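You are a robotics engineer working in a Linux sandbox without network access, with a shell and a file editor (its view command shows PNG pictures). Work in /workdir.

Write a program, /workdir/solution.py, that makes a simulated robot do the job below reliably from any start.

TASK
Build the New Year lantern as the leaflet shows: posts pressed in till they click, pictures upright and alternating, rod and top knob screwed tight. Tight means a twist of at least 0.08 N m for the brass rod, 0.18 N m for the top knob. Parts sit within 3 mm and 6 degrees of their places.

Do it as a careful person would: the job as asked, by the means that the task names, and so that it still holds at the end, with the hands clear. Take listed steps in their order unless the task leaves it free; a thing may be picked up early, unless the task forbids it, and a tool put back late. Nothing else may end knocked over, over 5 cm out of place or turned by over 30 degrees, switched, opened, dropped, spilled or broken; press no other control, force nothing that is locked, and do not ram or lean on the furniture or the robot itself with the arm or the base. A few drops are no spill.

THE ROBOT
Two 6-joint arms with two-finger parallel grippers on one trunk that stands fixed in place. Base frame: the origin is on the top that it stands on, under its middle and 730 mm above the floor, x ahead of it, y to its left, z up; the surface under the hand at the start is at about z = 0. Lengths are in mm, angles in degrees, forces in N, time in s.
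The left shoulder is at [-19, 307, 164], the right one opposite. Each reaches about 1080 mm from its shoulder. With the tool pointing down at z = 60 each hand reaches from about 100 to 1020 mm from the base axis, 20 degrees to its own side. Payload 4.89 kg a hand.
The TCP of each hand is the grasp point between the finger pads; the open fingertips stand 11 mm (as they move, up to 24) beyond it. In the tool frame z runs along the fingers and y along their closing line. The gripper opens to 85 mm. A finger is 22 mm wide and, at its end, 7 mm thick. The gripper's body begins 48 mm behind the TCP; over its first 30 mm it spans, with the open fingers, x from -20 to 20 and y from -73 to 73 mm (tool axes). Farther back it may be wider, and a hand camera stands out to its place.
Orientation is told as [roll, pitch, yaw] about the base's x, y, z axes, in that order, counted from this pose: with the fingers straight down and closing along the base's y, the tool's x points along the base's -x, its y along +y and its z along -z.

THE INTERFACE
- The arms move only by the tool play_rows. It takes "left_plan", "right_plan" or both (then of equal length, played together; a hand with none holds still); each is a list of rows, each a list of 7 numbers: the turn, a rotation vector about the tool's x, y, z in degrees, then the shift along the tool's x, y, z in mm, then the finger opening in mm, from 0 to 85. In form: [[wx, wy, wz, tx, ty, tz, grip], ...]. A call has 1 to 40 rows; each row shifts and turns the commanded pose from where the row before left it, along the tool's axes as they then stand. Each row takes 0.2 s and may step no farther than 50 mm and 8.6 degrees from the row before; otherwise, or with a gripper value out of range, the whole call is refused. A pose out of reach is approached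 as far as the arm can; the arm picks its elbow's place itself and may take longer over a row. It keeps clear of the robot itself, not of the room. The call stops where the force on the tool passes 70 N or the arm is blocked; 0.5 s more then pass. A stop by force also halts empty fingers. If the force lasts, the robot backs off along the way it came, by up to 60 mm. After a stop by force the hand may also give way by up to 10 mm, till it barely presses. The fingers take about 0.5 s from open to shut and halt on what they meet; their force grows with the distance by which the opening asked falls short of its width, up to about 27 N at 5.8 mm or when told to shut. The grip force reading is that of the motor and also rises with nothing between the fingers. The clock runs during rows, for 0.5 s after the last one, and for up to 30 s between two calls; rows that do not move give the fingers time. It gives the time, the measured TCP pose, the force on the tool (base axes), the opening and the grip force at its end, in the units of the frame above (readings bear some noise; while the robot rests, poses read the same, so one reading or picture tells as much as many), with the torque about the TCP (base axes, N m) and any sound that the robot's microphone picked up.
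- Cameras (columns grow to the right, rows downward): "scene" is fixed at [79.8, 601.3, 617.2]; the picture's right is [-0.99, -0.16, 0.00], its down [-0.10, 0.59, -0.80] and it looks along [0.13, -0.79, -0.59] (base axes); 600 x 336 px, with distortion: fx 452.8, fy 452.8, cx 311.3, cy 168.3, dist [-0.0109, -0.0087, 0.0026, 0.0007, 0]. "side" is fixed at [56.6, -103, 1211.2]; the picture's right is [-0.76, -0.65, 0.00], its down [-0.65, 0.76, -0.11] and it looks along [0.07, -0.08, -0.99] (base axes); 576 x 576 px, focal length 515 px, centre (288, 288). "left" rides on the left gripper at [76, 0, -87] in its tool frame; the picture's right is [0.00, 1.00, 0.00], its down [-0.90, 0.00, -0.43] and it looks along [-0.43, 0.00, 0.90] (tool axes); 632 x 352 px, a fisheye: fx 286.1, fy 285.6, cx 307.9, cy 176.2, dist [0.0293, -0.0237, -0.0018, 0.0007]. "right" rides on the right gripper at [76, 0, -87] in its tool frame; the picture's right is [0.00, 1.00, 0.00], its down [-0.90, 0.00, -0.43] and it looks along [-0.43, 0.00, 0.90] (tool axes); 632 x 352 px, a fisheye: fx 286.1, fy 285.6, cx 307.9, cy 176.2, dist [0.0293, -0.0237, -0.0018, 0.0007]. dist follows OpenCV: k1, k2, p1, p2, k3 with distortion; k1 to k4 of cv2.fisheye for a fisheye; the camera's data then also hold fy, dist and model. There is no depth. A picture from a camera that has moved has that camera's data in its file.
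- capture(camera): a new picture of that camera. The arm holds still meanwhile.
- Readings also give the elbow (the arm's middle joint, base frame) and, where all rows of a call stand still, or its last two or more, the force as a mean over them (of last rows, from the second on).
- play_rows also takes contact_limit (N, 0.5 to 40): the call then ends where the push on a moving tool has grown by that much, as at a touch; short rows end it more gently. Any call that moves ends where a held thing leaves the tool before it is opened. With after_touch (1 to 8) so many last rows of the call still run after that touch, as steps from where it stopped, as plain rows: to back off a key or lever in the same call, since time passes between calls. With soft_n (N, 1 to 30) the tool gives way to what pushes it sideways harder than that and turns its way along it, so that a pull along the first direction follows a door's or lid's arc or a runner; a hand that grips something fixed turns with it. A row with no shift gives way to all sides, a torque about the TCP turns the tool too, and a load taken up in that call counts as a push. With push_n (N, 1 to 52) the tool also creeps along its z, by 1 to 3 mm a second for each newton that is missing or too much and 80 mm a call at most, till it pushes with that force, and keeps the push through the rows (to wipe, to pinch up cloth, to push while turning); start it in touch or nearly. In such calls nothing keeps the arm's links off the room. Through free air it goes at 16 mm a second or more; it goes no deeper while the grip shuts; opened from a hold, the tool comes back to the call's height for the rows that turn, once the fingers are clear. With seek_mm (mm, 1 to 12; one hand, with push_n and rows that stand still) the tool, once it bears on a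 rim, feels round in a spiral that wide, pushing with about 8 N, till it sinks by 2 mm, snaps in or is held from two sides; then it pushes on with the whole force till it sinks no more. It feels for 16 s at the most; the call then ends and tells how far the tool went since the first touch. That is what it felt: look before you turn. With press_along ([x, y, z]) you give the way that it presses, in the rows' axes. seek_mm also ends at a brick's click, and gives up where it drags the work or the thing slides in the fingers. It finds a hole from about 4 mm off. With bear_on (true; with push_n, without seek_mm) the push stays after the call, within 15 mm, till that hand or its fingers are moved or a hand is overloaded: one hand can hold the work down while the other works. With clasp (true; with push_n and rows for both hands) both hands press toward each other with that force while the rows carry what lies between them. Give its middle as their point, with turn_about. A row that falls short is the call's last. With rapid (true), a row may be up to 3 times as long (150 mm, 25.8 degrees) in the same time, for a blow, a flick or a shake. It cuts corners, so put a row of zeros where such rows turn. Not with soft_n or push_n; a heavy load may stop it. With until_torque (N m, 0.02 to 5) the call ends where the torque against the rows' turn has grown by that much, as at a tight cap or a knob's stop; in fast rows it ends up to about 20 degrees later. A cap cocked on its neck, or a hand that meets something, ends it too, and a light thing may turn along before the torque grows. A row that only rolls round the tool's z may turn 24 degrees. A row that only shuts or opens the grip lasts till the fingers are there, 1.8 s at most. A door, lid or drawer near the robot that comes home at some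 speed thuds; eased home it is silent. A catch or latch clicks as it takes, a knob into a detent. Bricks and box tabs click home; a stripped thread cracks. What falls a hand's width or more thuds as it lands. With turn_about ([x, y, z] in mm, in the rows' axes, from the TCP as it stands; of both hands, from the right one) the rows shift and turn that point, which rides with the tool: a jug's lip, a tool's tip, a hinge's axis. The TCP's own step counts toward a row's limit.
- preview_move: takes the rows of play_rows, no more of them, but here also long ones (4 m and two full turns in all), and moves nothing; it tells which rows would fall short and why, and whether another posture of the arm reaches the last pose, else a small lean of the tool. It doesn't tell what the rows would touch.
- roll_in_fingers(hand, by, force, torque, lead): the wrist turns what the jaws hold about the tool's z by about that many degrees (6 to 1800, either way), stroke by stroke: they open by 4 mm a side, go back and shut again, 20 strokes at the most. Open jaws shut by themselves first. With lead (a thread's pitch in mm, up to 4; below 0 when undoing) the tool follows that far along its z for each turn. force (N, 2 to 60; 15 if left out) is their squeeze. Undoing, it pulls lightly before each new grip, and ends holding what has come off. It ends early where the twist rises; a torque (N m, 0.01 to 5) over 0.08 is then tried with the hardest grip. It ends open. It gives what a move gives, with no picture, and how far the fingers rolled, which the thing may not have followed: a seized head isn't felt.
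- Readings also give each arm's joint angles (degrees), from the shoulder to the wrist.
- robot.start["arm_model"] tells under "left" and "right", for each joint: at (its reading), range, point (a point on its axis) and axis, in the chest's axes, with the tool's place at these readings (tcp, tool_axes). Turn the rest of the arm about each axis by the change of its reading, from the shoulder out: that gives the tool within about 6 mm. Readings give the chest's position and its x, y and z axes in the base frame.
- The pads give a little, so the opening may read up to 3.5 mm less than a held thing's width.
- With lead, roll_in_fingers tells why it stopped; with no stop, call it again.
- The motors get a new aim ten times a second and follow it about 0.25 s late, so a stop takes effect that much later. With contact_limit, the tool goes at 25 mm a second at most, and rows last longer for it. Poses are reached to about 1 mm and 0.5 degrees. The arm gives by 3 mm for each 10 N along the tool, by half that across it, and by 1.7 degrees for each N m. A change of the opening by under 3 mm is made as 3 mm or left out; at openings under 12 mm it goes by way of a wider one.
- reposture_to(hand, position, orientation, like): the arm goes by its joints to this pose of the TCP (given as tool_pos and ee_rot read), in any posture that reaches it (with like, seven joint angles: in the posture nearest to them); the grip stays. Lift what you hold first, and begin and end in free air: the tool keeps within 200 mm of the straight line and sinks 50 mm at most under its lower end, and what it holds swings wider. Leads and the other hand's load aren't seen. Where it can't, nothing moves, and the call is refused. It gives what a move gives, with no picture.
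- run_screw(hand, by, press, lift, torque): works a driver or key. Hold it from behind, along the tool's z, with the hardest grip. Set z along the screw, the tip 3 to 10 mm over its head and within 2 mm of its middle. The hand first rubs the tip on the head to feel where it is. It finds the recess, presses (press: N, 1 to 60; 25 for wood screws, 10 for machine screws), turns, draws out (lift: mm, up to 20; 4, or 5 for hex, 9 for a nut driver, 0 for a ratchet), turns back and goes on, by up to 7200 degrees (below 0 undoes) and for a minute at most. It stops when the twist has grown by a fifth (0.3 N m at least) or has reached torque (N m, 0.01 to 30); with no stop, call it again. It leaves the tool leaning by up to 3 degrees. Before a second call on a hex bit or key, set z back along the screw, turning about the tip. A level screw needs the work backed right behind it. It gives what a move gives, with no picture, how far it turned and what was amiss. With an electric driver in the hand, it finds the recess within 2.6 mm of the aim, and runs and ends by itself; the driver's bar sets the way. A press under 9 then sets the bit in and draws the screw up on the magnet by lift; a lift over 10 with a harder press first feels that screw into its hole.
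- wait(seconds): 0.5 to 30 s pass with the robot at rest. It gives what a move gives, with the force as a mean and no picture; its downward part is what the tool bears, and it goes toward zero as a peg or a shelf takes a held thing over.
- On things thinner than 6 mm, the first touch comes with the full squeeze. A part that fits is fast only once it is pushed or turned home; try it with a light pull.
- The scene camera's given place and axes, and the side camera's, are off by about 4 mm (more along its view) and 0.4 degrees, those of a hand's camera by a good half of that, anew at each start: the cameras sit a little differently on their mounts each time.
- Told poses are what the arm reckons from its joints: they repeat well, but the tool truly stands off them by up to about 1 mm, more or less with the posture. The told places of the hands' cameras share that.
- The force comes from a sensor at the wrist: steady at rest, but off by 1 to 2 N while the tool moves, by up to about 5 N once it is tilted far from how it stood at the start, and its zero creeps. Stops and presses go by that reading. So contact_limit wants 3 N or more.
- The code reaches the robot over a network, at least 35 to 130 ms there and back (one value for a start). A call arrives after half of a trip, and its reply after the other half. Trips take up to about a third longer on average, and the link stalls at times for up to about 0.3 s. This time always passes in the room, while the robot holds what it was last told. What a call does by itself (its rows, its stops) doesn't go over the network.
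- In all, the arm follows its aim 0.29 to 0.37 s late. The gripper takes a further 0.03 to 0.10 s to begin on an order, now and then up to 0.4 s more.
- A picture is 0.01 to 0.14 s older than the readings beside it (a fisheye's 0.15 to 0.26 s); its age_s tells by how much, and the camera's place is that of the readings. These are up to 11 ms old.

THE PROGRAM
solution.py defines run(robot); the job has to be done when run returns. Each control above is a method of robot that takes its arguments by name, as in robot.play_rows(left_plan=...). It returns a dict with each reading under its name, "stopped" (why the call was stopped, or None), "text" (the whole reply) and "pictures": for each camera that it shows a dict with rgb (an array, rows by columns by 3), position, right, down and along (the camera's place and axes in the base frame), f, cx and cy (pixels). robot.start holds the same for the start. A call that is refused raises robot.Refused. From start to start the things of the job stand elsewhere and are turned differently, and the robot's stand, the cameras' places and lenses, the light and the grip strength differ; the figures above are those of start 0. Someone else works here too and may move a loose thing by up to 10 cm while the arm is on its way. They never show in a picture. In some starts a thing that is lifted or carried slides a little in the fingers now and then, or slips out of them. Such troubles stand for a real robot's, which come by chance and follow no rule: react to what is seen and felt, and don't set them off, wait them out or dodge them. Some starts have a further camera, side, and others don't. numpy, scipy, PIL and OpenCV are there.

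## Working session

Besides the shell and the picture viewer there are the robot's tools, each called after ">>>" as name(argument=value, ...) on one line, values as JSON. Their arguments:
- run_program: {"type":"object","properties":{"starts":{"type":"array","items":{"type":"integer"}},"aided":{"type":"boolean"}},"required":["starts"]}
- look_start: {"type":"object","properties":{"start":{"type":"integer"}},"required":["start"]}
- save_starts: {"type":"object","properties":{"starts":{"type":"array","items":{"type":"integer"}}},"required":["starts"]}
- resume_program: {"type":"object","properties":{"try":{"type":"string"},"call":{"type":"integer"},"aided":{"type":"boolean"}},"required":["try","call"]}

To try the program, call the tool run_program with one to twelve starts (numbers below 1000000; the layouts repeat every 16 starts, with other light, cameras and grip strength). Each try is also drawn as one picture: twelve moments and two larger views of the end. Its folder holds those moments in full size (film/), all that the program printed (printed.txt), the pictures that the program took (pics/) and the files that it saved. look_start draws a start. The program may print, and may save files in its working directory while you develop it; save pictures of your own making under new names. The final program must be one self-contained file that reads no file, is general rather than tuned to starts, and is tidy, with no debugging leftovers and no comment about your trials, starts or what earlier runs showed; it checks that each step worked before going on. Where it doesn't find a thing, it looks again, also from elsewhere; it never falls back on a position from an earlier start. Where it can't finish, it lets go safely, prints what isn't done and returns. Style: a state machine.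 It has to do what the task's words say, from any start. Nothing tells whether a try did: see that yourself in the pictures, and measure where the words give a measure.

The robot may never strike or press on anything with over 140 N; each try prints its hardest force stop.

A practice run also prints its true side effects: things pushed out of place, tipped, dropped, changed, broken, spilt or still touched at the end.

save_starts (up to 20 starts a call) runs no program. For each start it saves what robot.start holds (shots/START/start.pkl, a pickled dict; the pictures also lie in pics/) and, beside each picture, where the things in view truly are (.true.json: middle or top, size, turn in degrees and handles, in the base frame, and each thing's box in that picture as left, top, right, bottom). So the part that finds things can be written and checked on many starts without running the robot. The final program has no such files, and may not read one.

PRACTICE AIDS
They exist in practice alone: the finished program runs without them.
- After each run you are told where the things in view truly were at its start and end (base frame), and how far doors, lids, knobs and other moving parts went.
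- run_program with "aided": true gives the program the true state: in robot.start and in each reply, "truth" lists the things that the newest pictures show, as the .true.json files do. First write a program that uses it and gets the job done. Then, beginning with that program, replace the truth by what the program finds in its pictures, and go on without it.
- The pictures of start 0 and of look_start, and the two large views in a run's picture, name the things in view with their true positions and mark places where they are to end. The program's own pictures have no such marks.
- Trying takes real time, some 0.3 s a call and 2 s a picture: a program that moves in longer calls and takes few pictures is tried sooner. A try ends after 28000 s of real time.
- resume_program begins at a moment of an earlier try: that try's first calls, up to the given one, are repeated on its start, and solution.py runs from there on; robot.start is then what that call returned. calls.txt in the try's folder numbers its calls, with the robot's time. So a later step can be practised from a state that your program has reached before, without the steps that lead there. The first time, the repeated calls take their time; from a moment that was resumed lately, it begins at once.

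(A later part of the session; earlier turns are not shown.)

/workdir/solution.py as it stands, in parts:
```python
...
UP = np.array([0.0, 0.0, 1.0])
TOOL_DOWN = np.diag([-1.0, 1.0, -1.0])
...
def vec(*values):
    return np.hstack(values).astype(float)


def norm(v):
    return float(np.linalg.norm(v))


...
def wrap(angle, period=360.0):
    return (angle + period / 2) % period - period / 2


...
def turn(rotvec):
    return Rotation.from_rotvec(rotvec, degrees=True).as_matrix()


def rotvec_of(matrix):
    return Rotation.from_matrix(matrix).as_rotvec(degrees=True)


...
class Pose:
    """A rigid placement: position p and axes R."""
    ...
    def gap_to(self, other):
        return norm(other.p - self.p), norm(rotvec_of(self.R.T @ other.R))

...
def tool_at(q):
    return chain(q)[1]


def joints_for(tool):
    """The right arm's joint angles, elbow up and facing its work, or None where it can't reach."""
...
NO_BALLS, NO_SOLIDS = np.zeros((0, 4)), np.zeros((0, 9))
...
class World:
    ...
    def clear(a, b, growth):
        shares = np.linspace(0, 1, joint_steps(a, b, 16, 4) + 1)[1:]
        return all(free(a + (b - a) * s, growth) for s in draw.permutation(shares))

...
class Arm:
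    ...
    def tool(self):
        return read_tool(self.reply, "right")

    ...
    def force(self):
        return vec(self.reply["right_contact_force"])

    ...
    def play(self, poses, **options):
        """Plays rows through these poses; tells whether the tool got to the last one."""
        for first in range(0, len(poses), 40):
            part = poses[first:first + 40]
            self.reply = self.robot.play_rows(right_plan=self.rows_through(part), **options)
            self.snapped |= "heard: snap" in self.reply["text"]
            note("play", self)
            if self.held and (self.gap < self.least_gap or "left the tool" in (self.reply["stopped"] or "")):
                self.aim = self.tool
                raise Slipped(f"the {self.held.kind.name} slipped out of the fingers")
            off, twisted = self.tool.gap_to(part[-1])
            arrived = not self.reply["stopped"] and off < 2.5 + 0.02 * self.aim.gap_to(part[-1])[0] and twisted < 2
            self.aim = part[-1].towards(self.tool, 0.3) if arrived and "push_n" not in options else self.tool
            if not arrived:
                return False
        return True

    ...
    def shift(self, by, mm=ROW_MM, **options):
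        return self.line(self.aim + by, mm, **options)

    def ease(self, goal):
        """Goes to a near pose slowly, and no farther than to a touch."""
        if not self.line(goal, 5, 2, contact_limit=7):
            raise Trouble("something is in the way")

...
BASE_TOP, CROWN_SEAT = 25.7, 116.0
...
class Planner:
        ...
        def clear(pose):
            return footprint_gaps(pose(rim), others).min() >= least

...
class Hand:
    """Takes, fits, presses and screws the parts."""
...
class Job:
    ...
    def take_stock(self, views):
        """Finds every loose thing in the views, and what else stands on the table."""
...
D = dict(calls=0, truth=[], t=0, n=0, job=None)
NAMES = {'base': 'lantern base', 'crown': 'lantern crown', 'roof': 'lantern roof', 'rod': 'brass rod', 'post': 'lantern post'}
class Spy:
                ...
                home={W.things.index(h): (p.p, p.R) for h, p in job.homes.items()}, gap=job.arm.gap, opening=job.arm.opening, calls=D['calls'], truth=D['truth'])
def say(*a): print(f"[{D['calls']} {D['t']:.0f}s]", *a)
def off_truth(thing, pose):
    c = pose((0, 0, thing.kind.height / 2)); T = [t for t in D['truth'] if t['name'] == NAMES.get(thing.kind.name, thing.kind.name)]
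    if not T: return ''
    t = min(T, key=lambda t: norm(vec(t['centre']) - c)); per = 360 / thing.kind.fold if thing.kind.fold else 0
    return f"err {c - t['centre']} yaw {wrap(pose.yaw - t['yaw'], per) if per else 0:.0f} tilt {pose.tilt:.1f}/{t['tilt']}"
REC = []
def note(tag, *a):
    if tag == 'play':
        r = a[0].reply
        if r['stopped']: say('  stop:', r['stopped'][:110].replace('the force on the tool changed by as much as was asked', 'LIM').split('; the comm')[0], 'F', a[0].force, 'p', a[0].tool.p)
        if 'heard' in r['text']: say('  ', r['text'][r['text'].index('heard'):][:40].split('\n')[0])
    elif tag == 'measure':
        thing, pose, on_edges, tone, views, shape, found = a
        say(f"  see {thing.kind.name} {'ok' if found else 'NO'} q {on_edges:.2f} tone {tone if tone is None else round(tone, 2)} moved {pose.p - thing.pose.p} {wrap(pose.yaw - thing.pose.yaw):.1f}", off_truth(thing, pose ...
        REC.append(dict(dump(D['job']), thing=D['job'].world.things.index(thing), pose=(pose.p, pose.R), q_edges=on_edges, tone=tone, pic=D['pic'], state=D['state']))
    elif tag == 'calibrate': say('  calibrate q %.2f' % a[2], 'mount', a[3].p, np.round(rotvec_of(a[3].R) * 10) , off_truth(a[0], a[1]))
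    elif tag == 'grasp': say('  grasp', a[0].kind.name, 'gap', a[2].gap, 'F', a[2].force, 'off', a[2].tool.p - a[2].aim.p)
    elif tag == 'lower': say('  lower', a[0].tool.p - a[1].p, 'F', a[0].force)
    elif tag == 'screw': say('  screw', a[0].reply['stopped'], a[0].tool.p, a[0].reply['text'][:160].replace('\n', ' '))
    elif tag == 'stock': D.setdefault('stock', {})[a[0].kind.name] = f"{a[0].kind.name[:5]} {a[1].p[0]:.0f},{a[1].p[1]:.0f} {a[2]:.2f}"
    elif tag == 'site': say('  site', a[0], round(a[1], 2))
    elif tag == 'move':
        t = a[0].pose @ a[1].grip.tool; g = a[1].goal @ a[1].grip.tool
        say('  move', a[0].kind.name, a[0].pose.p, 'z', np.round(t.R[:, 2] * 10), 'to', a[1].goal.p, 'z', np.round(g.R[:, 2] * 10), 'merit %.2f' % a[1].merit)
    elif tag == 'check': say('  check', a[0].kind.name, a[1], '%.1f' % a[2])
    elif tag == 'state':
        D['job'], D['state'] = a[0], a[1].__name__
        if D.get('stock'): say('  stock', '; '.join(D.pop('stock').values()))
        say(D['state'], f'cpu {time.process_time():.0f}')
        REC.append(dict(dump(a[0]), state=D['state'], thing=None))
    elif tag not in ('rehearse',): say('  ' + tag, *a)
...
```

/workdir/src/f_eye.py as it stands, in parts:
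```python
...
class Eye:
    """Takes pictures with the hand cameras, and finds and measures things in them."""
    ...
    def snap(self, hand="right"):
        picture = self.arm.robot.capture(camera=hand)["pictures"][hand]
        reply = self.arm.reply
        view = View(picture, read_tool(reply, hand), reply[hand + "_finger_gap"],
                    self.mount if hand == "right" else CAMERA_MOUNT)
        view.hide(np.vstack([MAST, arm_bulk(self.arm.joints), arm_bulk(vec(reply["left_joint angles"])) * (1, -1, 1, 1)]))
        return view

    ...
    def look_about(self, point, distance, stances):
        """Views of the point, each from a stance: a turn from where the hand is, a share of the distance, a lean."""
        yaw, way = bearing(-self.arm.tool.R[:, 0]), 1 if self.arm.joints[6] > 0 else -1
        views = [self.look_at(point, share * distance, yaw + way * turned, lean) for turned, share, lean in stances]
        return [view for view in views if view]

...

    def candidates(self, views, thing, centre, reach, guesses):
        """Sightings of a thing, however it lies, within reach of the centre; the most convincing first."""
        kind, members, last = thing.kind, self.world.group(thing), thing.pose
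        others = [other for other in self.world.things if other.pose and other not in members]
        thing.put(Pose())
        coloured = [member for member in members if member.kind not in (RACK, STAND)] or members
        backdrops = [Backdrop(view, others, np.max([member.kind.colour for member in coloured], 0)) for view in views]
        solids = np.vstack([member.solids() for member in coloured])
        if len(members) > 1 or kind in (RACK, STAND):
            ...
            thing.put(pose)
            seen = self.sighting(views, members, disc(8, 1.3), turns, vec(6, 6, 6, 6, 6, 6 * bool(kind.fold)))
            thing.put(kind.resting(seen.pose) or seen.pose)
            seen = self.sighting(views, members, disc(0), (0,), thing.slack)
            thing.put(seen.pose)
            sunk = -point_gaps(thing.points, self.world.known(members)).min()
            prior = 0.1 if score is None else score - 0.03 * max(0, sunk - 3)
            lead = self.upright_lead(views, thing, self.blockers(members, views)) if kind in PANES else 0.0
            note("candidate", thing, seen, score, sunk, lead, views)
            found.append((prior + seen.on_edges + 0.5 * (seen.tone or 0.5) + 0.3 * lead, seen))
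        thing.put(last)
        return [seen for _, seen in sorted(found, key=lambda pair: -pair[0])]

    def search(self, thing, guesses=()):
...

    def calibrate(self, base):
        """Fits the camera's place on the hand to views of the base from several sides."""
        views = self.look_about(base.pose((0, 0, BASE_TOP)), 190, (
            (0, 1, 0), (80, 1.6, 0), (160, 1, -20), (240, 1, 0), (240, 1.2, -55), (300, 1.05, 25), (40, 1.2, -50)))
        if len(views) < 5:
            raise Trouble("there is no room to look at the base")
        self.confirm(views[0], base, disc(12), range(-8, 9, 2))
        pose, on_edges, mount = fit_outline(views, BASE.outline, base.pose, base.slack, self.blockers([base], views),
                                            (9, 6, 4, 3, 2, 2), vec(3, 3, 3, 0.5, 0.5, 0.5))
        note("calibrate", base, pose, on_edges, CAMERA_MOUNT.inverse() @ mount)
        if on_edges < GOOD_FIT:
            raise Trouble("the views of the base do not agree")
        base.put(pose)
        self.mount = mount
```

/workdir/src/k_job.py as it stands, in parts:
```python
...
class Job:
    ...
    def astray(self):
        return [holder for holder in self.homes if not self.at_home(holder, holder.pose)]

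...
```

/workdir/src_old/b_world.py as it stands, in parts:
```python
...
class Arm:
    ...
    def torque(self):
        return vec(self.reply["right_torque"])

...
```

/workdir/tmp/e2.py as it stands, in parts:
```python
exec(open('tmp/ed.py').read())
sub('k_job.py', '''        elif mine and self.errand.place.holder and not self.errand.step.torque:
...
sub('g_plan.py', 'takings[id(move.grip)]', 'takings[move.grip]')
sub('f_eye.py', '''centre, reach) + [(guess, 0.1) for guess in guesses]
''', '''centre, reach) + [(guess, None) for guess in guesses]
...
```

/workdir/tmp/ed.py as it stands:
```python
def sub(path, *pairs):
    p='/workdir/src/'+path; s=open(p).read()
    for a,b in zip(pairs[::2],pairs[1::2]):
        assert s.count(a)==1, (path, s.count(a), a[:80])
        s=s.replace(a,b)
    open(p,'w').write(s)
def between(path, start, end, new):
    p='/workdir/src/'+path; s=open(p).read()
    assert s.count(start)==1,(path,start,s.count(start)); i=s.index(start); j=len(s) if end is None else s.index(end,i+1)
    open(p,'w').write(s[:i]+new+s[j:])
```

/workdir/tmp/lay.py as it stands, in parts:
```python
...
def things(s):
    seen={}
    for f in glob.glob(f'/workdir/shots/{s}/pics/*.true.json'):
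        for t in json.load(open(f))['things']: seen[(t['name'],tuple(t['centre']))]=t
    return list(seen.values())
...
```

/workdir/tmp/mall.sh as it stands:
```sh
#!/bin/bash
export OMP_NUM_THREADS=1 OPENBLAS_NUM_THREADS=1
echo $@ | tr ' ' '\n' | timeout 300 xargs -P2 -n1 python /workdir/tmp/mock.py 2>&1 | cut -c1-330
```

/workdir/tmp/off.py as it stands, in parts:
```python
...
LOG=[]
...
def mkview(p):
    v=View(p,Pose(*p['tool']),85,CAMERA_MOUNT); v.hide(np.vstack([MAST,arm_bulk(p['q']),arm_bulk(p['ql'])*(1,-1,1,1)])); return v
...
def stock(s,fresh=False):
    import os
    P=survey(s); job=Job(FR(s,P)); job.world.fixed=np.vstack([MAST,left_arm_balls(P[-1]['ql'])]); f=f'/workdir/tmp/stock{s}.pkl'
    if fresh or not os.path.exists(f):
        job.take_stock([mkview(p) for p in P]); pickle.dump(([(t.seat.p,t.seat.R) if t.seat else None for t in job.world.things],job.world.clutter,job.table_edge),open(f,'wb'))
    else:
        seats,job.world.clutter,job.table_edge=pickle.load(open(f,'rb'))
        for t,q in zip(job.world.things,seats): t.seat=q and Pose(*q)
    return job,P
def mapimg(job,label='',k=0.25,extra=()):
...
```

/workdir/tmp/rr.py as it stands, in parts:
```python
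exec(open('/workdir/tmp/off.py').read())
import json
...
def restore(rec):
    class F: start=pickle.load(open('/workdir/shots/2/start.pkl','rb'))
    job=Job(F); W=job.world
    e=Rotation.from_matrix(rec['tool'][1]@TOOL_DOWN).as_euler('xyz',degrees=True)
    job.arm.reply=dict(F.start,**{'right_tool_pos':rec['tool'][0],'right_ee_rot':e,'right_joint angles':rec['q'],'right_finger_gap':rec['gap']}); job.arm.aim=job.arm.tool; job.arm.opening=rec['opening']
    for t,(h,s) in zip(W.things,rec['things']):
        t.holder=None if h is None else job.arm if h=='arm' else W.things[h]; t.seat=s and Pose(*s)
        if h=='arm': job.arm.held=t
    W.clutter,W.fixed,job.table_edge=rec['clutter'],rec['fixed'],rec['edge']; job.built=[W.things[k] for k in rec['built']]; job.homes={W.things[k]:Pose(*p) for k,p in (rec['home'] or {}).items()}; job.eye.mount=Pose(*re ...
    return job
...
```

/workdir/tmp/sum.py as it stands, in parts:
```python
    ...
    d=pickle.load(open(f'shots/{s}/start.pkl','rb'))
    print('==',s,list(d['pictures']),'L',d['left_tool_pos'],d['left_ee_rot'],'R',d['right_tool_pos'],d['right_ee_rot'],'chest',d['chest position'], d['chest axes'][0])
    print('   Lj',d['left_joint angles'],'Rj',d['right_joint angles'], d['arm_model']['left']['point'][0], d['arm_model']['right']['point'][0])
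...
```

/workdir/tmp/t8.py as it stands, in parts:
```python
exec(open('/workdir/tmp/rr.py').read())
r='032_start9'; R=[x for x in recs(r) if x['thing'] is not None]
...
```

```bash
cd /workdir && cat > ex/dbg.py <<'EOF'


# ======== debugging hooks
import pickle, time, traceback, sys, os
np.set_printoptions(precision=1, suppress=True, linewidth=200)
D = dict(calls=0, truth=[], t=0, n=0, job=None, takes={})
NAMES = {'base': 'lantern base', 'crown': 'lantern crown', 'roof': 'lantern roof', 'rod': 'brass rod', 'post': 'lantern post'}
SABOTAGE = {}
class Spy:
    def __init__(s, robot): s._r = robot; s.start = robot.start; s.Refused = robot.Refused
    def __getattr__(s, name):
        f = getattr(s._r, name)
        def g(**k):
            r = f(**k); D['calls'] += 1; D['t'] = r.get('t', D['t'])
            if name == 'capture': D['truth'] = r.get('truth', []); D['pic'] = D['calls']
            return r
        return g
def dump(job):
    W = job.world; ix = lambda h: None if h is None else 'arm' if h is job.arm else W.things.index(h)
    return dict(things=[(ix(t.holder), t.seat and (t.seat.p, t.seat.R)) for t in W.things], tool=(job.arm.tool.p, job.arm.tool.R), q=job.arm.joints,
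                mount=(job.eye.mount.p, job.eye.mount.R), clutter=W.clutter, fixed=W.fixed, edge=job.table_edge, tracks=job.tracks,
                home={W.things.index(h): (p.p, p.R) for h, p in job.homes.items()}, gap=job.arm.gap, opening=job.arm.opening, calls=D['calls'], truth=D['truth'])
def say(*a): print(f"[{D['calls']} {D['t']:.0f}s]", *a)
def off_truth(thing, pose):
    c = pose((0, 0, thing.kind.height / 2)); T = [t for t in D['truth'] if t['name'] == NAMES.get(thing.kind.name, thing.kind.name)]
    if not T: return ''
    t = min(T, key=lambda t: norm(vec(t['centre']) - c)); per = 360 / thing.kind.fold if thing.kind.fold else 0
    return f"err {c - t['centre']} yaw {wrap(pose.yaw - t['yaw'], per) if per else 0:.0f} tilt {pose.tilt:.1f}/{t['tilt']}"
REC = []
def note(tag, *a):
    if tag == 'play':
        r = a[0].reply
        if r['stopped']: say('  stop:', r['stopped'][:110].replace('the force on the tool changed by as much as was asked', 'LIM').split('; the comm')[0], 'F', a[0].force, 'p', a[0].tool.p)
        if 'heard' in r['text']: say('  ', r['text'][r['text'].index('heard'):][:40].split('\n')[0])
    elif tag == 'measure':
        thing, pose, on_edges, tone, views, shape, found = a
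        say(f"  see {thing.kind.name} {'ok' if found else 'NO'} q {on_edges:.2f} tone {tone if tone is None else round(tone, 2)} moved {pose.p - thing.pose.p} {wrap(pose.yaw - thing.pose.yaw):.1f}", off_truth(thing, pose))
        REC.append(dict(dump(D['job']), thing=D['job'].world.things.index(thing), pose=(pose.p, pose.R), q_edges=on_edges, tone=tone, pic=D['pic'], state=D['state']))
    elif tag == 'candidates':
        thing, centre, reach, guesses, views, found = a
        for merit, seen in found[:3]:
            say(f"  cand {thing.kind.name} {merit:.2f} q {seen.on_edges:.2f} tone {seen.tone and round(seen.tone, 2)} at {seen.pose(thing.kind.middle)} z {seen.pose.R[:, 2]}", off_truth(thing, seen.pose))
        REC.append(dict(dump(D['job']), thing=None, state='cand', what=D['job'].world.things.index(thing), centre=centre, reach=reach, guesses=[(g.p, g.R) for g in guesses], views=[v.rec for v in views], found=[(m, (s.pose.p, s.pose.R), s.on_edges, s.tone) for m, s in found]))
    elif tag == 'calibrate': say('  calibrate q %.2f' % a[2], 'mount', a[3].p, np.round(rotvec_of(a[3].R) * 10) , off_truth(a[0], a[1]))
    elif tag == 'grasp': say('  grasp', a[0].kind.name, 'gap', a[2].gap, 'F', a[2].force, 'off', a[2].tool.p - a[2].aim.p)
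    elif tag == 'lower': say('  lower', a[0].tool.p - a[1].p, 'F', a[0].force)
    elif tag == 'screw': say('  screw', a[0].reply['stopped'], a[0].tool.p, {k: v for k, v in a[0].reply.items() if 'roll' in k or k in ('right_torque', 'right_finger_gap')})
    elif tag == 'stock': D.setdefault('stock', {})[a[0].kind.name] = f"{a[0].kind.name[:5]} {a[1].p[0]:.0f},{a[1].p[1]:.0f} {a[2]:.2f}"
    elif tag == 'site': say('  site', a[0], round(a[1], 2))
    elif tag == 'move':
        t = a[0].pose @ a[1].grip.tool; g = a[1].goal @ a[1].grip.tool
        say('  move', a[0].kind.name, a[0].pose.p, 'z', np.round(t.R[:, 2] * 10), 'to', a[1].goal.p, 'z', np.round(g.R[:, 2] * 10), 'merit %.2f' % a[1].merit, 'w', a[1].grip.width)
    elif tag == 'check': say('  check', a[0].kind.name, a[1], '%.1f' % a[2])
    elif tag == 'state':
        D['job'], D['state'] = a[0], a[1].__name__
        if D.get('stock'): say('  stock', '; '.join(D.pop('stock').values()))
        say(D['state'], f'cpu {time.process_time():.0f}')
        REC.append(dict(dump(a[0]), state=D['state'], thing=None))
    else: say('  ' + tag, *a)
_snap = Eye.snap
def snap(self, hand='right'):
    view = _snap(self, hand)
    view.rec = dict(pic=D['pic'], tool=(view.tool.p, view.tool.R), gap=self.arm.gap, q=self.arm.joints, mount=(self.mount.p, self.mount.R))
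    return view
Eye.snap = snap
_take = Hand.take
def take(self, thing, grip, way_in):
    _take(self, thing, grip, way_in)
    name = thing.kind.name; n = D['takes'][name] = D['takes'].get(name, 0) + 1
    how = D['plan'].get((name, n))
    if how is not None:
        arm = self.arm; say('  SABOTAGE', name, how)
        arm.shift(how[2] * UP, 10); arm.shift(vec(how[:2], 0), 10)
        arm.robot.play_rows(right_plan=[[0, 0, 0, 0, 0, 0, min(85, arm.gap + 12)]] * 3)
        arm.robot.play_rows(right_plan=[[0, 0, 0, 0, 0, 0, float(arm.opening)]] * 3)
Hand.take = take
_run = run
def run(robot):
    print(os.getcwd())
    D['plan'] = SABOTAGE.get(tuple(np.round(robot.start['left_tool_pos']).astype(int).tolist()), SABOTAGE.get(None, {}))
    try: _run(Spy(robot))
    except Exception: traceback.print_exc(file=sys.stdout)
    finally: pickle.dump(REC, open('rec.pkl', 'wb'))
EOF
cat > mkr.sh <<'EOF'
#!/bin/bash
# mkr.sh [extra-file]
cat src/[a-z]_*.py ex/dbg.py $1 > solution.py
python -m py_compile solution.py; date
EOF
cat > tmp/e3.py <<'EOF'
exec(open('tmp/ed.py').read())
sub('f_eye.py', '''            note("candidate", thing, seen, score, sunk, lead, views)
''', '', '''        return [seen for _, seen in sorted(found, key=lambda pair: -pair[0])]
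''', '''        found.sort(key=lambda pair: -pair[0])
        note("candidates", thing, centre, reach, guesses, views, found)
        return [seen for _, seen in found]
''')
s=open('tmp/off.py').read().replace("job.take_stock([mkview(p) for p in P]);","job.views=[mkview(p) for p in P]; job.take_stock();"); open('tmp/off.py','w').write(s)
s=open('tmp/rr.py').read().replace("job.built=[W.things[k] for k in rec['built']]; ","job.tracks=rec.get('tracks',NO_SOLIDS); "); open('tmp/rr.py','w').write(s)
EOF
python tmp/e3.py; cat > tmp/mock.py <<'EOF'
exec(open('/workdir/tmp/off.py').read())
import traceback
class Mock:
    Refused=KeyError
    def __init__(s,job,q,ql):
        s.job=job; s.q=vec(q); s.tool=tool_at(s.q); s.ql=ql; s.gap=85.; s.t=0; s.calls=0; s.start=job.arm.robot.start; s.width=0; s.worst=vec(99,99,99)
    def reply(s,stopped=None,text=''):
        e=Rotation.from_matrix(s.tool.R@TOOL_DOWN).as_euler('xyz',degrees=True)
        return {'right_tool_pos':s.tool.p,'right_ee_rot':e,'right_joint angles':s.q,'left_joint angles':s.ql,'right_finger_gap':s.gap,'right_contact_force':[0,0,0],'stopped':stopped,'text':text,'t':s.t}
    def play_rows(s,right_plan,**o):
        s.calls+=1; s.t+=0.5
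        for r in right_plan:
            assert norm(r[:3])<=8.6 and norm(r[3:6])<=50,r
            s.tool=s.tool@Pose(r[3:6],turn(r[:3])); s.t+=0.2; q=joints_for(s.tool)
            if q is None: print('   !! unreachable',np.round(s.tool.p))
            else: s.q=q
            if r[6]>s.width: s.width=0
            s.gap=max(r[6],s.width)
        return s.reply(text='heard: snap' if 'contact_limit' in o else '')
    def roll_in_fingers(s,**k):
        s.gap=s.width+8; s.tool=s.tool-8*UP; s.q=joints_for(s.tool); return s.reply('the twist rose to the torque asked for')
def mocked(s):
    job,P=stock(s); m=Mock(job,vec(np.clip(P[0]['q'][0],-160,40),P[-1]['q'][1:]*0+(-5,0,80,75,90,0)),P[-1]['ql']); job.arm.robot=m; job.arm.reply=m.reply(); job.arm.aim=job.arm.tool
    job.eye.snap=lambda *a:1
    job.eye.measure=lambda *a,**k:True
    job.eye.calibrate=lambda base: job.eye.look_about(base.pose((0, 0, BASE_TOP)), 190, ((0, 1, 0), (80, 1.6, 0), (160, 1, -20), (240, 1, 0), (240, 1.2, -55), (300, 1.05, 25), (40, 1.2, -50)))
    f0=job.arm.set_fingers; c0=job.hand.close_on
    def close_on(thing,grip,way): m.next=grip.width; c0(thing,grip,way)
    def set_fingers(o):
        if getattr(m,'next',0): m.width,m.next=m.next,0
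        f0(o)
    job.hand.gauge=lambda p:None; job.hand.close_on=close_on; job.arm.set_fingers=set_fingers
    return job,m
def mock(s,verbose=False,until=None,hook=None):
    job,m=mocked(s)
    state=job.clear_rack; t0=time.process_time(); out=[]; LOG.clear(); base0=job.base.pose; rack0=job.rack.pose; n=0; img=None
    while state and n<400:
        n+=1; t=time.process_time(); name=state.__name__; verbose and print(name,flush=True); r0=job.rack.pose; s0=job.stand.pose
        try: state=state()
        except Trouble as e:
            out.append(f'TROUBLE in {name}: {e}')
            if verbose: traceback.print_exc()
            break
        dt=time.process_time()-t
        if state==job.fetch:
            e=job.errand; out.append(f'{e.part.kind.name[:2]}{e.move.merit*10:.0f}' if e.place.holder is job.base else f'PARK:{e.part.kind.name[:4]}>{e.place.holder.kind.name if e.place.holder else "table"}{e.move.merit*10:.0f}')
        if job.rack.pose is not r0: out.append(f'rack{np.round(job.rack.pose.gap_to(rack0))}')
        if job.stand.pose is not s0: out.append(f'stand')
        if name=='calibrate': out.append(f'base{np.round(job.base.pose.gap_to(base0))}'); img=mapimg(job,str(s))
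        if dt>8: out.append(f'({name} {dt:.0f}s)')
        if hook: state=hook(job,state,m,out) or state
        if until and job.built>=until: break
    if job.astray(): out.append('ASTRAY')
    print(s,f'cpu {time.process_time()-t0:.0f} robot {m.t:.0f} calls {m.calls}',' '.join(out),flush=True)
    return job,(img if img is not None else mapimg(job,str(s)))
if sys.argv[1:] and sys.argv[0].endswith('mock.py'):
    for s in map(int,sys.argv[1:]): cv2.imwrite(f'/workdir/tmp/map{s}.png',mock(s)[1])
EOF
sed -i 's/cut -c1-330/cut -c1-420/; s/timeout 300/timeout 560/' tmp/mall.sh; tmp/mall.sh 9 1 8 3
```

```text
9 cpu 64 robot 715 calls 242 PARK:base>table12 (place_base 28s) base[163. 180.] ro13 li13 sh12 po12 po13 po12 po13 po13 po12 cr12 bl13 bl13 bl12 ba13 ba13 ba12 ro13 ja13 PARK:top >table11 to13
1 cpu 187 robot 702 calls 244 rack[48. 80.] (place_base 27s) base[0. 0.] ro13 li13 sh13 po12 po13 po12 po13 po13 po12 cr12 bl13 bl13 rack[37. 80.] bl10 ba13 ba13 ba12 ro13 ja13 PARK:top >table10 (next_step 8s) to13 (tidy 117s) ASTRAY
8 cpu 169 robot 740 calls 255 rack[28. 50.] PARK:base>table13 (place_base 24s) base[50. 60.] ro13 li13 sh13 po12 po12 po13 po12 po13 po12 cr12 bl12 bl13 rack[39. 50.] bl11 ba13 ba12 ba12 ro13 ja13 PARK:top >table12 to13 (tidy 112s) ASTRAY
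3 cpu 100 robot 706 calls 241 rack[32.  0.] PARK:base>table12 (place_base 70s) base[139. 120.] ro13 li13 sh6 po12 po12 po13 po13 po13 po12 cr11 bl12 bl12 bl12 ba13 ba13 ba12 ro13 ja13 to13
```

```bash
cd /workdir && ./mkr.sh && (export OMP_NUM_THREADS=1 OPENBLAS_NUM_THREADS=1; nohup sh -c 'for s in 5 6 10 11 12 13 14 15 7 0; do python tmp/mock.py $s; done' > tmp/o1.txt 2>&1 &) ; sleep 1
```

```text
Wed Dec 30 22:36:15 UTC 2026
```

>>> run_program(starts=[9,2,4,3], aided=true)

```text
start 9: the program ran to its end; ended at 1529 s after 478 calls; force stops 0; side effects: none; picture: runs/033_start9/film.png
truly, at the start (base frame, mm): lantern base middle [254.0, -374.0, 19.0], turned -164.0 degrees; light ring middle [315.0, -803.0, 10.0], turned 137.0 degrees; shade tube middle [61.0, -204.0, 35.0], turned 80.0 degrees; lantern crown middle [466.0, -4.0, 5.0], turned -95.0 degrees; blossom pane middle [205.0, -4.0, 69.0], turned 5.0 degrees; blossom pane middle [208.0, -40.0, 69.0], turned 5.0 degrees; blossom pane middle [211.0, -76.0, 69.0], turned 5.0 degrees; bamboo pane middle [214.0, -112.0, 69.0], turned 5.0 degrees; bamboo pane middle [217.0, -148.0, 69.0], turned 5.0 degrees; bamboo pane middle [220.0, -184.0, 69.0], turned 5.0 degrees; lantern roof middle [407.0, -606.0, 28.0], turned -87.0 degrees; jade ring middle [221.0, -773.0, 5.0], turned 74.0 degrees; brass rod middle [233.0, -692.0, 92.0], turned 178.0 degrees; lantern post middle [215.0, -569.0, 69.0], turned 178.0 degrees; lantern post middle [213.0, -609.0, 69.0], turned 178.0 degrees; lantern post middle [212.0, -649.0, 69.0], turned 178.0 degrees
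truly, at the end (base frame, mm): lantern base middle [407.0, -313.0, 19.0], turned 74.0 degrees; light ring middle [406.0, -313.0, 36.0], turned -121.0 degrees; shade tube middle [406.0, -313.0, 71.0], turned -121.0 degrees; lantern crown middle [407.0, -312.0, 121.0], turned 74.0 degrees; blossom pane middle [422.0, -372.0, 77.0], turned 14.0 degrees; blossom pane middle [451.0, -270.0, 77.0], turned -46.0 degrees; blossom pane middle [349.0, -296.0, 77.0], turned 74.0 degrees; bamboo pane middle [392.0, -254.0, 77.0], turned 14.0 degrees; bamboo pane middle [364.0, -355.0, 77.0], turned -46.0 degrees; bamboo pane middle [465.0, -329.0, 77.0], turned 74.0 degrees; lantern roof middle [407.0, -312.0, 154.0], turned -166.0 degrees; jade ring middle [407.0, -312.0, 187.0], turned 67.0 degrees; brass rod middle [407.0, -313.0, 114.0], turned -170.0 degrees; lantern post middle [388.0, -380.0, 74.0], turned 134.0 degrees; lantern post middle [475.0, -296.0, 74.0], turned 87.0 degrees; lantern post middle [358.0, -262.0, 74.0], turned 105.0 degrees
2.1  0.5] p [ 115.6 -763.7   29.1]
[445 1312s]   lower [ 0.3 -0.4 -0.4] F [-1.3 -2.1  0.5]
[447 1315s] check cpu 157
[448 1315s]   see top knob ok q 0.74 tone 0.98 moved [1.2 0.4 0. ] 8.0 
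[448 1315s] next_step cpu 157
[448 1315s] fetch cpu 158
[448 1315s]   move top knob [ 109.2 -767.6    0. ] z [  0.   0. -10.] to [ 407.2 -311.9  197.7] z [  0.   0. -10.] merit 1.30 w 26
[450 1320s]   see top knob ok q 0.60 tone 1.0 moved [-0.4 -0.2  0. ] 0.0 
[453 1326s]   grasp top knob gap 27.9 F [0.5 0.6 0.6] off [ 0.   0.  -0.1]
[454 1328s] bring cpu 158
[457 1340s]   see top knob ok q 0.66 tone 0.89 moved [-0.   0.2 -0.2] -0.0 
[457 1340s]   see top knob ok q 0.61 tone 0.89 moved [-0.2  0.2 -0. ] -0.0 
[457 1340s]   see base ok q 0.87 tone None moved [-0.   0.3  0. ] 0.1 err [ 0.1  1.4 -0.5] yaw -0 tilt 0.0/0
[459 1345s]   stop: stopped in row 12 (right hand): LIM F [0.7 0.7 1.4] p [ 407.9 -303.1  227.3]
[459 1345s]   lower [0.4 0.2 0.3] F [0.7 0.7 1.4]
[461 1346s]   see top knob ok q 0.60 tone 0.88 moved [0.2 0.1 0. ] -0.0 
[463 1350s] fit cpu 159
[464 1352s]   stop: stopped in row 6 (right hand): LIM F [0.5 0.1 1.2] p [ 406.8 -312.4  225.9]
[464 1352s]   lower [-0.3 -0.5  1.7] F [0.5 0.1 1.2]
[466 1355s]   stop: stopped in row 5 (right hand): LIM F [ 0.1 -0.5  0.6] p [ 407.7 -311.9  226.1]
[466 1355s]   lower [-0.  -0.3  1.9] F [ 0.1 -0.5  0.6]
[468 1358s]   stop: stopped in row 6 (right hand): LIM F [0.6 0.5 0.6] p [ 406.5 -312.   226. ]
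[468 1358s]   lower [0.  0.3 1.8] F [0.6 0.5 0.6]
[470 1361s]   stop: stopped in row 6 (right hand): LIM F [ 0.4 -0.1  0.9] p [ 407.  -311.9  225.8]
[470 1361s]   lower [-0.2 -0.7  1.6] F [ 0.4 -0.1  0.9]
[470 1361s] tighten cpu 159
[471 1425s]   screw None [ 406.9 -312.5  222. ] {'right_torque': [-0.06, 0.01, 0.01], 'right_finger_gap': 41.7, 'fingers rolled': 1050.0}
[472 1488s]   screw None [ 406.9 -312.1  219. ] {'right_torque': [-0.12, 0.16, 0.0], 'right_finger_gap': 41.7, 'fingers rolled': 900.0}
[473 1523s]   screw the twist at the wrist rose to the torque asked for [ 407.3 -312.4  218.1] {'right_torque': [-0.13, 0.09, 0.03], 'right_finger_gap': 40.8, 'fingers rolled': 200.0}
[475 1527s] check cpu 159
[476 1527s]   see base ok q 0.72 tone None moved [ 0.3 -0.3  0. ] -0.1 err [ 0.4  1.2 -0.5] yaw -0 tilt 0.0/0
[476 1527s]   see top knob ok q 0.57 tone 0.97 moved [-0.4 -0.2  0.4] 0.0 
[476 1527s]   check top knob True 0.4
[476 1527s] next_step cpu 159
[476 1527s] tidy cpu 159
[476 1527s] finish cpu 159
The lantern is built.

start 2: the program ran to its end; ended at 1304 s after 394 calls; force stops 0; side effects: none; picture: runs/033_start2/film.png
truly, at the start (base frame, mm): lantern base middle [359.0, -442.0, 19.0], turned -12.0 degrees; light ring middle [366.0, -871.0, 10.0], turned 89.0 degrees; shade tube middle [145.0, -237.0, 35.0], turned 46.0 degrees; lantern crown middle [475.0, -148.0, 5.0], turned -7.0 degrees; blossom pane middle [271.0, -91.0, 69.0], turned 3.0 degrees; blossom pane middle [273.0, -127.0, 69.0], turned 3.0 degrees; blossom pane middle [274.0, -162.0, 69.0], turned 3.0 degrees; bamboo pane middle [276.0, -198.0, 69.0], turned 3.0 degrees; bamboo pane middle [277.0, -234.0, 69.0], turned 3.0 degrees; bamboo pane middle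 [279.0, -270.0, 69.0], turned 3.0 degrees; lantern roof middle [415.0, -657.0, 28.0], turned -180.0 degrees; jade ring middle [159.0, -602.0, 5.0], turned -76.0 degrees; brass rod middle [243.0, -752.0, 92.0], turned 180.0 degrees; lantern post middle [222.0, -630.0, 69.0], turned 180.0 degrees; lantern post middle [222.0, -670.0, 69.0], turned 180.0 degrees; lantern post middle [221.0, -710.0, 69.0], turned 180.0 degrees
truly, at the end (base frame, mm): lantern base middle [403.0, -335.0, 19.0], turned -131.0 degrees; light ring middle [402.0, -335.0, 36.0], turned -177.0 degrees; shade tube middle [402.0, -335.0, 71.0], turned -174.0 degrees; lantern crown middle [402.0, -335.0, 121.0], turned 169.0 degrees; blossom pane middle [392.0, -395.0, 77.0], turned -11.0 degrees; blossom pane middle [357.0, -295.0, 77.0], turned 49.0 degrees; blossom pane middle [460.0, -316.0, 77.0], turned -71.0 degrees; bamboo pane middle [414.0, -275.0, 77.0], turned -11.0 degrees; bamboo pane middle [345.0, -355.0, 77.0], turned -71.0 degrees; bamboo pane middle [449.0, -375.0, 77.0], turned 49.0 degrees; lantern roof middle [402.0, -335.0, 154.0], turned 169.0 degrees; jade ring middle [402.0, -335.0, 187.0], turned 152.0 degrees; brass rod middle [403.0, -335.0, 114.0], turned -179.0 degrees; lantern post middle [471.0, -349.0, 74.0], turned -162.0 degrees; lantern post middle [380.0, -269.0, 74.0], turned 94.0 degrees; lantern post middle [425.0, -401.0, 74.0], turned 77.0 degrees
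 0.4 -0.3 -0.1] 0.0 err [ 1.5 -0.2 -0.2] yaw 0 tilt 0.3/0
[365 1097s]   see base ok q 0.79 tone None moved [0.4 0.1 0. ] 0.1 err [ 0.1  0.1 -0.5] yaw 1 tilt 0.0/0
[368 1102s] fit cpu 131
[369 1106s]   stop: stopped in row 18 (right hand): LIM F [-1.4  0.2  0.7] p [ 400.1 -334.3  208.8]
[369 1106s]   lower [ 0.1 -0.2 -0.2] F [-1.4  0.2  0.7]
[371 1110s] check cpu 131
[372 1110s]   see base ok q 0.88 tone None moved [-0.2 -0.4  0. ] -0.0 err [-0.1 -0.2 -0.5] yaw 1 tilt 0.0/0
[372 1110s]   see jade ring ok q 0.93 tone 0.86 moved [-0.6  0.2  0.9] 0.0 err [ 0.2 -0.   0.9] yaw 0 tilt 0.4/0
[372 1110s]   check jade ring True 0.9
[372 1110s] next_step cpu 131
[372 1110s] fetch cpu 132
[372 1110s]   move top knob [  26. -854.    0.] z [  0.   0. -10.] to [ 402.9 -335.2  197.7] z [  0.   0. -10.] merit 1.30 w 26
[374 1117s]   see top knob ok q 0.62 tone 0.99 moved [ 0.5 -0.6  0. ] 0.0 
[377 1123s]   grasp top knob gap 27.2 F [ 0.  -0.2  0.5] off [-0.2  0.1 -0.5]
[378 1124s] bring cpu 132
[380 1130s]   see top knob ok q 0.68 tone 0.86 moved [-0.1 -0.1 -0.9] -0.0 
[380 1130s]   see top knob ok q 0.69 tone 0.86 moved [-0.8  0.1 -0.1] 0.0 
[380 1130s]   see base ok q 0.87 tone None moved [-0.1  0.6  0. ] -0.1 err [-0.2  0.4 -0.5] yaw 0 tilt 0.0/0
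[382 1134s]   stop: stopped in row 12 (right hand): LIM F [ 0.3 -0.7  0.7] p [ 404.4 -326.2  226.1]
[382 1134s]   lower [-0.7  0.1 -0. ] F [ 0.3 -0.7  0.7]
[384 1136s]   see top knob ok q 0.67 tone 0.86 moved [-0.   0.1 -0. ] 0.0 
[385 1139s] fit cpu 133
[386 1140s]   stop: stopped in row 5 (right hand): LIM F [-0.7 -2.   0.4] p [ 403.7 -335.3  224.7]
[386 1140s]   lower [ 0.1 -0.6  1.6] F [-0.7 -2.   0.4]
[386 1140s] tighten cpu 133
[387 1204s]   screw None [ 403.4 -335.2  221.3] {'right_torque': [0.08, -0.04, 0.0], 'right_finger_gap': 41.6, 'fingers rolled': 1050.0}
[388 1265s]   screw None [ 402.6 -335.5  217.9] {'right_torque': [0.09, -0.06, 0.0], 'right_finger_gap': 41.3, 'fingers rolled': 900.0}
[389 1298s]   screw the twist at the wrist rose to the torque asked for [ 402.7 -335.4  217.1] {'right_torque': [0.05, -0.03, -0.01], 'right_finger_gap': 41.3, 'fingers rolled': 202.0}
[391 1302s] check cpu 133
[392 1302s]   see base ok q 0.84 tone None moved [-0.2 -0.5  0. ] 0.0 err [-0.4 -0.1 -0.5] yaw 0 tilt 0.0/0
[392 1302s]   see top knob ok q 0.64 tone 0.98 moved [-0.4 -0.1  1. ] 0.0 
[392 1302s]   check top knob True 1.0
[392 1302s] next_step cpu 133
[392 1302s] tidy cpu 133
[392 1302s] finish cpu 133
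The lantern is built.

start 4: the program ran to its end; ended at 1338 s after 387 calls; force stops 0; side effects: none; picture: runs/033_start4/film.png
truly, at the start (base frame, mm): lantern base middle [254.0, -370.0, 19.0], turned 79.0 degrees; light ring middle [229.0, -815.0, 10.0], turned -167.0 degrees; shade tube middle [67.0, -286.0, 35.0], turned 54.0 degrees; lantern crown middle [374.0, -108.0, 5.0], turned 176.0 degrees; blossom pane middle [218.0, -34.0, 69.0], turned 1.0 degrees; blossom pane middle [219.0, -70.0, 69.0], turned 1.0 degrees; blossom pane middle [219.0, -106.0, 69.0], turned 1.0 degrees; bamboo pane middle [220.0, -142.0, 69.0], turned 1.0 degrees; bamboo pane middle [221.0, -178.0, 69.0], turned 1.0 degrees; bamboo pane middle [221.0, -214.0, 69.0], turned 1.0 degrees; lantern roof middle [420.0, -605.0, 28.0], turned -90.0 degrees; jade ring middle [353.0, -762.0, 5.0], turned 73.0 degrees; brass rod middle [256.0, -644.0, 92.0], turned -178.0 degrees; lantern post middle [230.0, -523.0, 69.0], turned -178.0 degrees; lantern post middle [231.0, -563.0, 69.0], turned -178.0 degrees; lantern post middle [232.0, -603.0, 69.0], turned -178.0 degrees
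truly, at the end (base frame, mm): lantern base middle [406.0, -304.0, 19.0], turned -107.0 degrees; light ring middle [406.0, -305.0, 36.0], turned 101.0 degrees; shade tube middle [406.0, -306.0, 71.0], turned -99.0 degrees; lantern crown middle [406.0, -304.0, 121.0], turned 12.0 degrees; blossom pane middle [393.0, -245.0, 77.0], turned 12.0 degrees; blossom pane middle [361.0, -345.0, 77.0], turned -48.0 degrees; blossom pane middle [464.0, -322.0, 77.0], turned 72.0 degrees; bamboo pane middle [419.0, -364.0, 77.0], turned 13.0 degrees; bamboo pane middle [450.0, -263.0, 77.0], turned -48.0 degrees; bamboo pane middle [348.0, -286.0, 77.0], turned 72.0 degrees; lantern roof middle [405.0, -304.0, 154.0], turned -168.0 degrees; jade ring middle [406.0, -305.0, 187.0], turned 64.0 degrees; brass rod middle [406.0, -304.0, 114.0], turned -173.0 degrees; lantern post middle [385.0, -371.0, 74.0], turned 57.0 degrees; lantern post middle [474.0, -289.0, 74.0], turned 86.0 degrees; lantern post middle [427.0, -238.0, 74.0], turned 119.0 degrees
p knob [ 138. -554.    0.] z [ 0.  5. -9.] to [ 168. -756.    0.] z [-4. -4. -9.] merit 1.11 w 26
[352 1114s]   see top knob ok q 0.77 tone 1.0 moved [ 0.3 -1.4  0. ] 0.0 
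[355 1120s]   grasp top knob gap 27.5 F [-0.2  0.2  1.5] off [-0.4  0.  -0.2]
[356 1121s] bring cpu 130
[358 1126s]   see top knob ok q 0.69 tone 0.88 moved [-0.3 -0.2 -0.2] -0.0 
[358 1126s]   see top knob ok q 0.75 tone 0.88 moved [-0.5 -0.5 -0.2] -0.0 
[359 1128s] fit cpu 130
[360 1132s]   stop: stopped in row 19 (right hand): LIM F [-1.  -0.1  1.8] p [ 174.  -750.3   28.3]
[360 1132s]   lower [ 0.3  0.  -0.3] F [-1.  -0.1  1.8]
[362 1136s] check cpu 130
[363 1136s]   see top knob ok q 0.71 tone 0.98 moved [0.2 0.6 0. ] 2.0 
[363 1136s] next_step cpu 131
[363 1136s] fetch cpu 132
[363 1136s]   move top knob [ 168.2 -755.4    0. ] z [  0.   0. -10.] to [ 405.1 -304.3  197.7] z [  0.   0. -10.] merit 1.30 w 26
[365 1141s]   see top knob ok q 0.66 tone 1.0 moved [ 0.4 -1.2  0. ] 0.0 
[368 1147s]   grasp top knob gap 27.5 F [-0.6 -0.2  1.6] off [ 0.2 -0.1  0. ]
[369 1149s] bring cpu 132
[372 1160s]   see top knob ok q 0.66 tone 0.86 moved [-0. -0. -4.] -0.0 
[372 1160s]   see base ok q 0.83 tone None moved [0.3 0.2 0. ] 0.0 err [-0.6 -0.1 -0.5] yaw -0 tilt 0.0/0
[374 1165s]   stop: stopped in row 12 (right hand): LIM F [-1.   0.2  1.9] p [ 406.1 -295.6  230.7]
[374 1165s]   lower [ 0.8 -0.  -0.4] F [-1.   0.2  1.9]
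[376 1167s]   see top knob ok q 0.68 tone 0.86 moved [-0.4  0.1  0. ] 0.0 
[378 1170s] fit cpu 132
[379 1172s]   stop: stopped in row 5 (right hand): LIM F [-1.1 -0.2  1.8] p [ 405.2 -304.2  229.3]
[379 1172s]   lower [-0.2 -0.1  1.6] F [-1.1 -0.2  1.8]
[379 1172s] tighten cpu 132
[380 1236s]   screw None [ 406.2 -304.4  224.6] {'right_torque': [0.02, -0.12, 0.0], 'right_finger_gap': 41.1, 'fingers rolled': 1050.0}
[381 1298s]   screw None [ 405.6 -304.8  221.3] {'right_torque': [0.05, -0.14, -0.01], 'right_finger_gap': 41.1, 'fingers rolled': 900.0}
[382 1332s]   screw the twist at the wrist rose to the torque asked for [ 405.7 -304.4  220.5] {'right_torque': [0.0, -0.13, 0.0], 'right_finger_gap': 41.1, 'fingers rolled': 200.0}
[384 1336s] check cpu 132
[385 1336s]   see base ok q 0.74 tone None moved [ 0.2 -0.6  0. ] -0.2 err [-0.5 -0.7 -0.5] yaw -1 tilt 0.0/0
[385 1336s]   see top knob ok q 0.75 tone 0.99 moved [-0.3  0.4 -0.5] -0.0 
[385 1336s]   check top knob True -0.5
[385 1336s] next_step cpu 133
[385 1336s] tidy cpu 133
[385 1336s] finish cpu 133
The lantern is built.

start 3: the program ran to its end; ended at 1360 s after 410 calls; force stops 0; side effects: none; picture: runs/033_start3/film.png
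truly, at the start (base frame, mm): lantern base middle [264.0, -413.0, 19.0], turned -171.0 degrees; light ring middle [339.0, -870.0, 10.0], turned -13.0 degrees; shade tube middle [49.0, -107.0, 35.0], turned -117.0 degrees; lantern crown middle [433.0, -149.0, 5.0], turned -24.0 degrees; blossom pane middle [189.0, -69.0, 69.0], turned 12.0 degrees; blossom pane middle [196.0, -104.0, 69.0], turned 12.0 degrees; blossom pane middle [204.0, -139.0, 69.0], turned 12.0 degrees; bamboo pane middle [212.0, -174.0, 69.0], turned 12.0 degrees; bamboo pane middle [219.0, -210.0, 69.0], turned 12.0 degrees; bamboo pane middle [227.0, -245.0, 69.0], turned 12.0 degrees; lantern roof middle [427.0, -689.0, 28.0], turned -89.0 degrees; jade ring middle [200.0, -860.0, 5.0], turned 71.0 degrees; brass rod middle [195.0, -745.0, 92.0], turned 157.0 degrees; lantern post middle [224.0, -624.0, 69.0], turned 157.0 degrees; lantern post middle [208.0, -661.0, 69.0], turned 157.0 degrees; lantern post middle [192.0, -698.0, 69.0], turned 157.0 degrees
truly, at the end (base frame, mm): lantern base middle [421.0, -358.0, 19.0], turned 11.0 degrees; light ring middle [422.0, -358.0, 36.0], turned 74.0 degrees; shade tube middle [422.0, -359.0, 71.0], turned -151.0 degrees; lantern crown middle [422.0, -358.0, 121.0], turned -169.0 degrees; blossom pane middle [410.0, -298.0, 77.0], turned 11.0 degrees; blossom pane middle [376.0, -397.0, 77.0], turned -49.0 degrees; blossom pane middle [479.0, -377.0, 77.0], turned -109.0 degrees; bamboo pane middle [433.0, -417.0, 77.0], turned 11.0 degrees; bamboo pane middle [468.0, -318.0, 77.0], turned -49.0 degrees; bamboo pane middle [364.0, -338.0, 77.0], turned 71.0 degrees; lantern roof middle [420.0, -358.0, 154.0], turned -169.0 degrees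; jade ring middle [420.0, -358.0, 187.0], turned 76.0 degrees; brass rod middle [421.0, -358.0, 114.0], turned 175.0 degrees; lantern post middle [398.0, -424.0, 74.0], turned 132.0 degrees; lantern post middle [490.0, -345.0, 74.0], turned 70.0 degrees; lantern post middle [352.0, -371.0, 74.0], turned 87.0 degrees
   check jade ring True 1.0
[379 1152s] next_step cpu 136
[379 1152s] fetch cpu 137
[379 1152s]   move top knob [  86. -770.    0.] z [  0.   0. -10.] to [ 417.1 -358.9  197.7] z [  0.   0. -10.] merit 1.29 w 26
[381 1158s]   see top knob ok q 0.50 tone 0.98 moved [2.3 1.4 0. ] 0.0 
[384 1164s]   grasp top knob gap 27.5 F [0.4 0.5 1.3] off [ 0.2  0.4 -0.8]
[385 1166s] bring cpu 137
[387 1173s]   see top knob ok q 0.78 tone 0.88 moved [0.1 0.2 0. ] -0.0 
[387 1173s]   see top knob ok q 0.78 tone 0.88 moved [ 0.1  0.3 -0. ] -0.0 
[387 1173s]   see base ok q 0.92 tone None moved [-0.2  0.3  0. ] -0.0 err [ 1.   0.4 -0.5] yaw 0 tilt 0.0/0
[389 1178s]   stop: stopped in row 12 (right hand): LIM F [0.3 0.2 1.3] p [ 417.3 -349.8  225.6]
[389 1178s]   lower [-0.7  0.7  0.2] F [0.3 0.2 1.3]
[391 1180s]   see top knob ok q 0.70 tone 0.88 moved [ 0.2  0.1 -0. ] 0.0 
[393 1183s] fit cpu 137
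[394 1185s]   stop: stopped in row 5 (right hand): LIM F [-1.5  1.   0.6] p [ 416.  -358.9  224.4]
[394 1185s]   lower [-1.2  0.1  1.8] F [-1.5  1.   0.6]
[396 1187s]   stop: stopped in row 5 (right hand): LIM F [0.2 0.1 1.1] p [ 418.7 -359.   225.4]
[396 1187s]   lower [ 0.8 -0.3  2.8] F [0.2 0.1 1.1]
[398 1190s]   stop: stopped in row 6 (right hand): LIM F [-0.1  0.6  1.1] p [ 416.2 -359.3  224.2]
[398 1190s]   lower [-0.4 -0.   1.6] F [-0.1  0.6  1.1]
[400 1193s]   stop: stopped in row 5 (right hand): LIM F [-0.6 -0.6  0.8] p [ 416.8 -358.4  224.4]
[400 1193s]   lower [-0.5 -0.1  1.8] F [-0.6 -0.6  0.8]
[402 1196s]   stop: stopped in row 5 (right hand): LIM F [-0.8  0.9  0.9] p [ 416.9 -359.2  224.1]
[402 1196s]   lower [-0.2  0.5  1.5] F [-0.8  0.9  0.9]
[402 1196s] tighten cpu 137
[403 1260s]   screw None [ 416.1 -358.8  220.9] {'right_torque': [-0.03, 0.04, 0.0], 'right_finger_gap': 40.8, 'fingers rolled': 1060.0}
[404 1321s]   screw None [ 416.9 -359.6  217.6] {'right_torque': [-0.05, 0.05, 0.02], 'right_finger_gap': 40.8, 'fingers rolled': 900.0}
[405 1355s]   screw the twist at the wrist rose to the torque asked for [ 416.4 -359.2  217.2] {'right_torque': [-0.05, 0.02, 0.0], 'right_finger_gap': 40.3, 'fingers rolled': 201.0}
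[407 1358s] check cpu 137
[408 1358s]   see base ok q 0.75 tone None moved [ 3.4 -0.1  0. ] 0.4 err [-0.6 -0.8 -0.5] yaw -0 tilt 0.0/0
[408 1358s]   see top knob ok q 0.66 tone 0.98 moved [-0.   0.7 -0.4] -0.0 
[408 1358s]   check top knob True -0.4
[408 1358s] next_step cpu 138
[408 1358s] tidy cpu 138
[408 1358s] finish cpu 138
The lantern is built.
```

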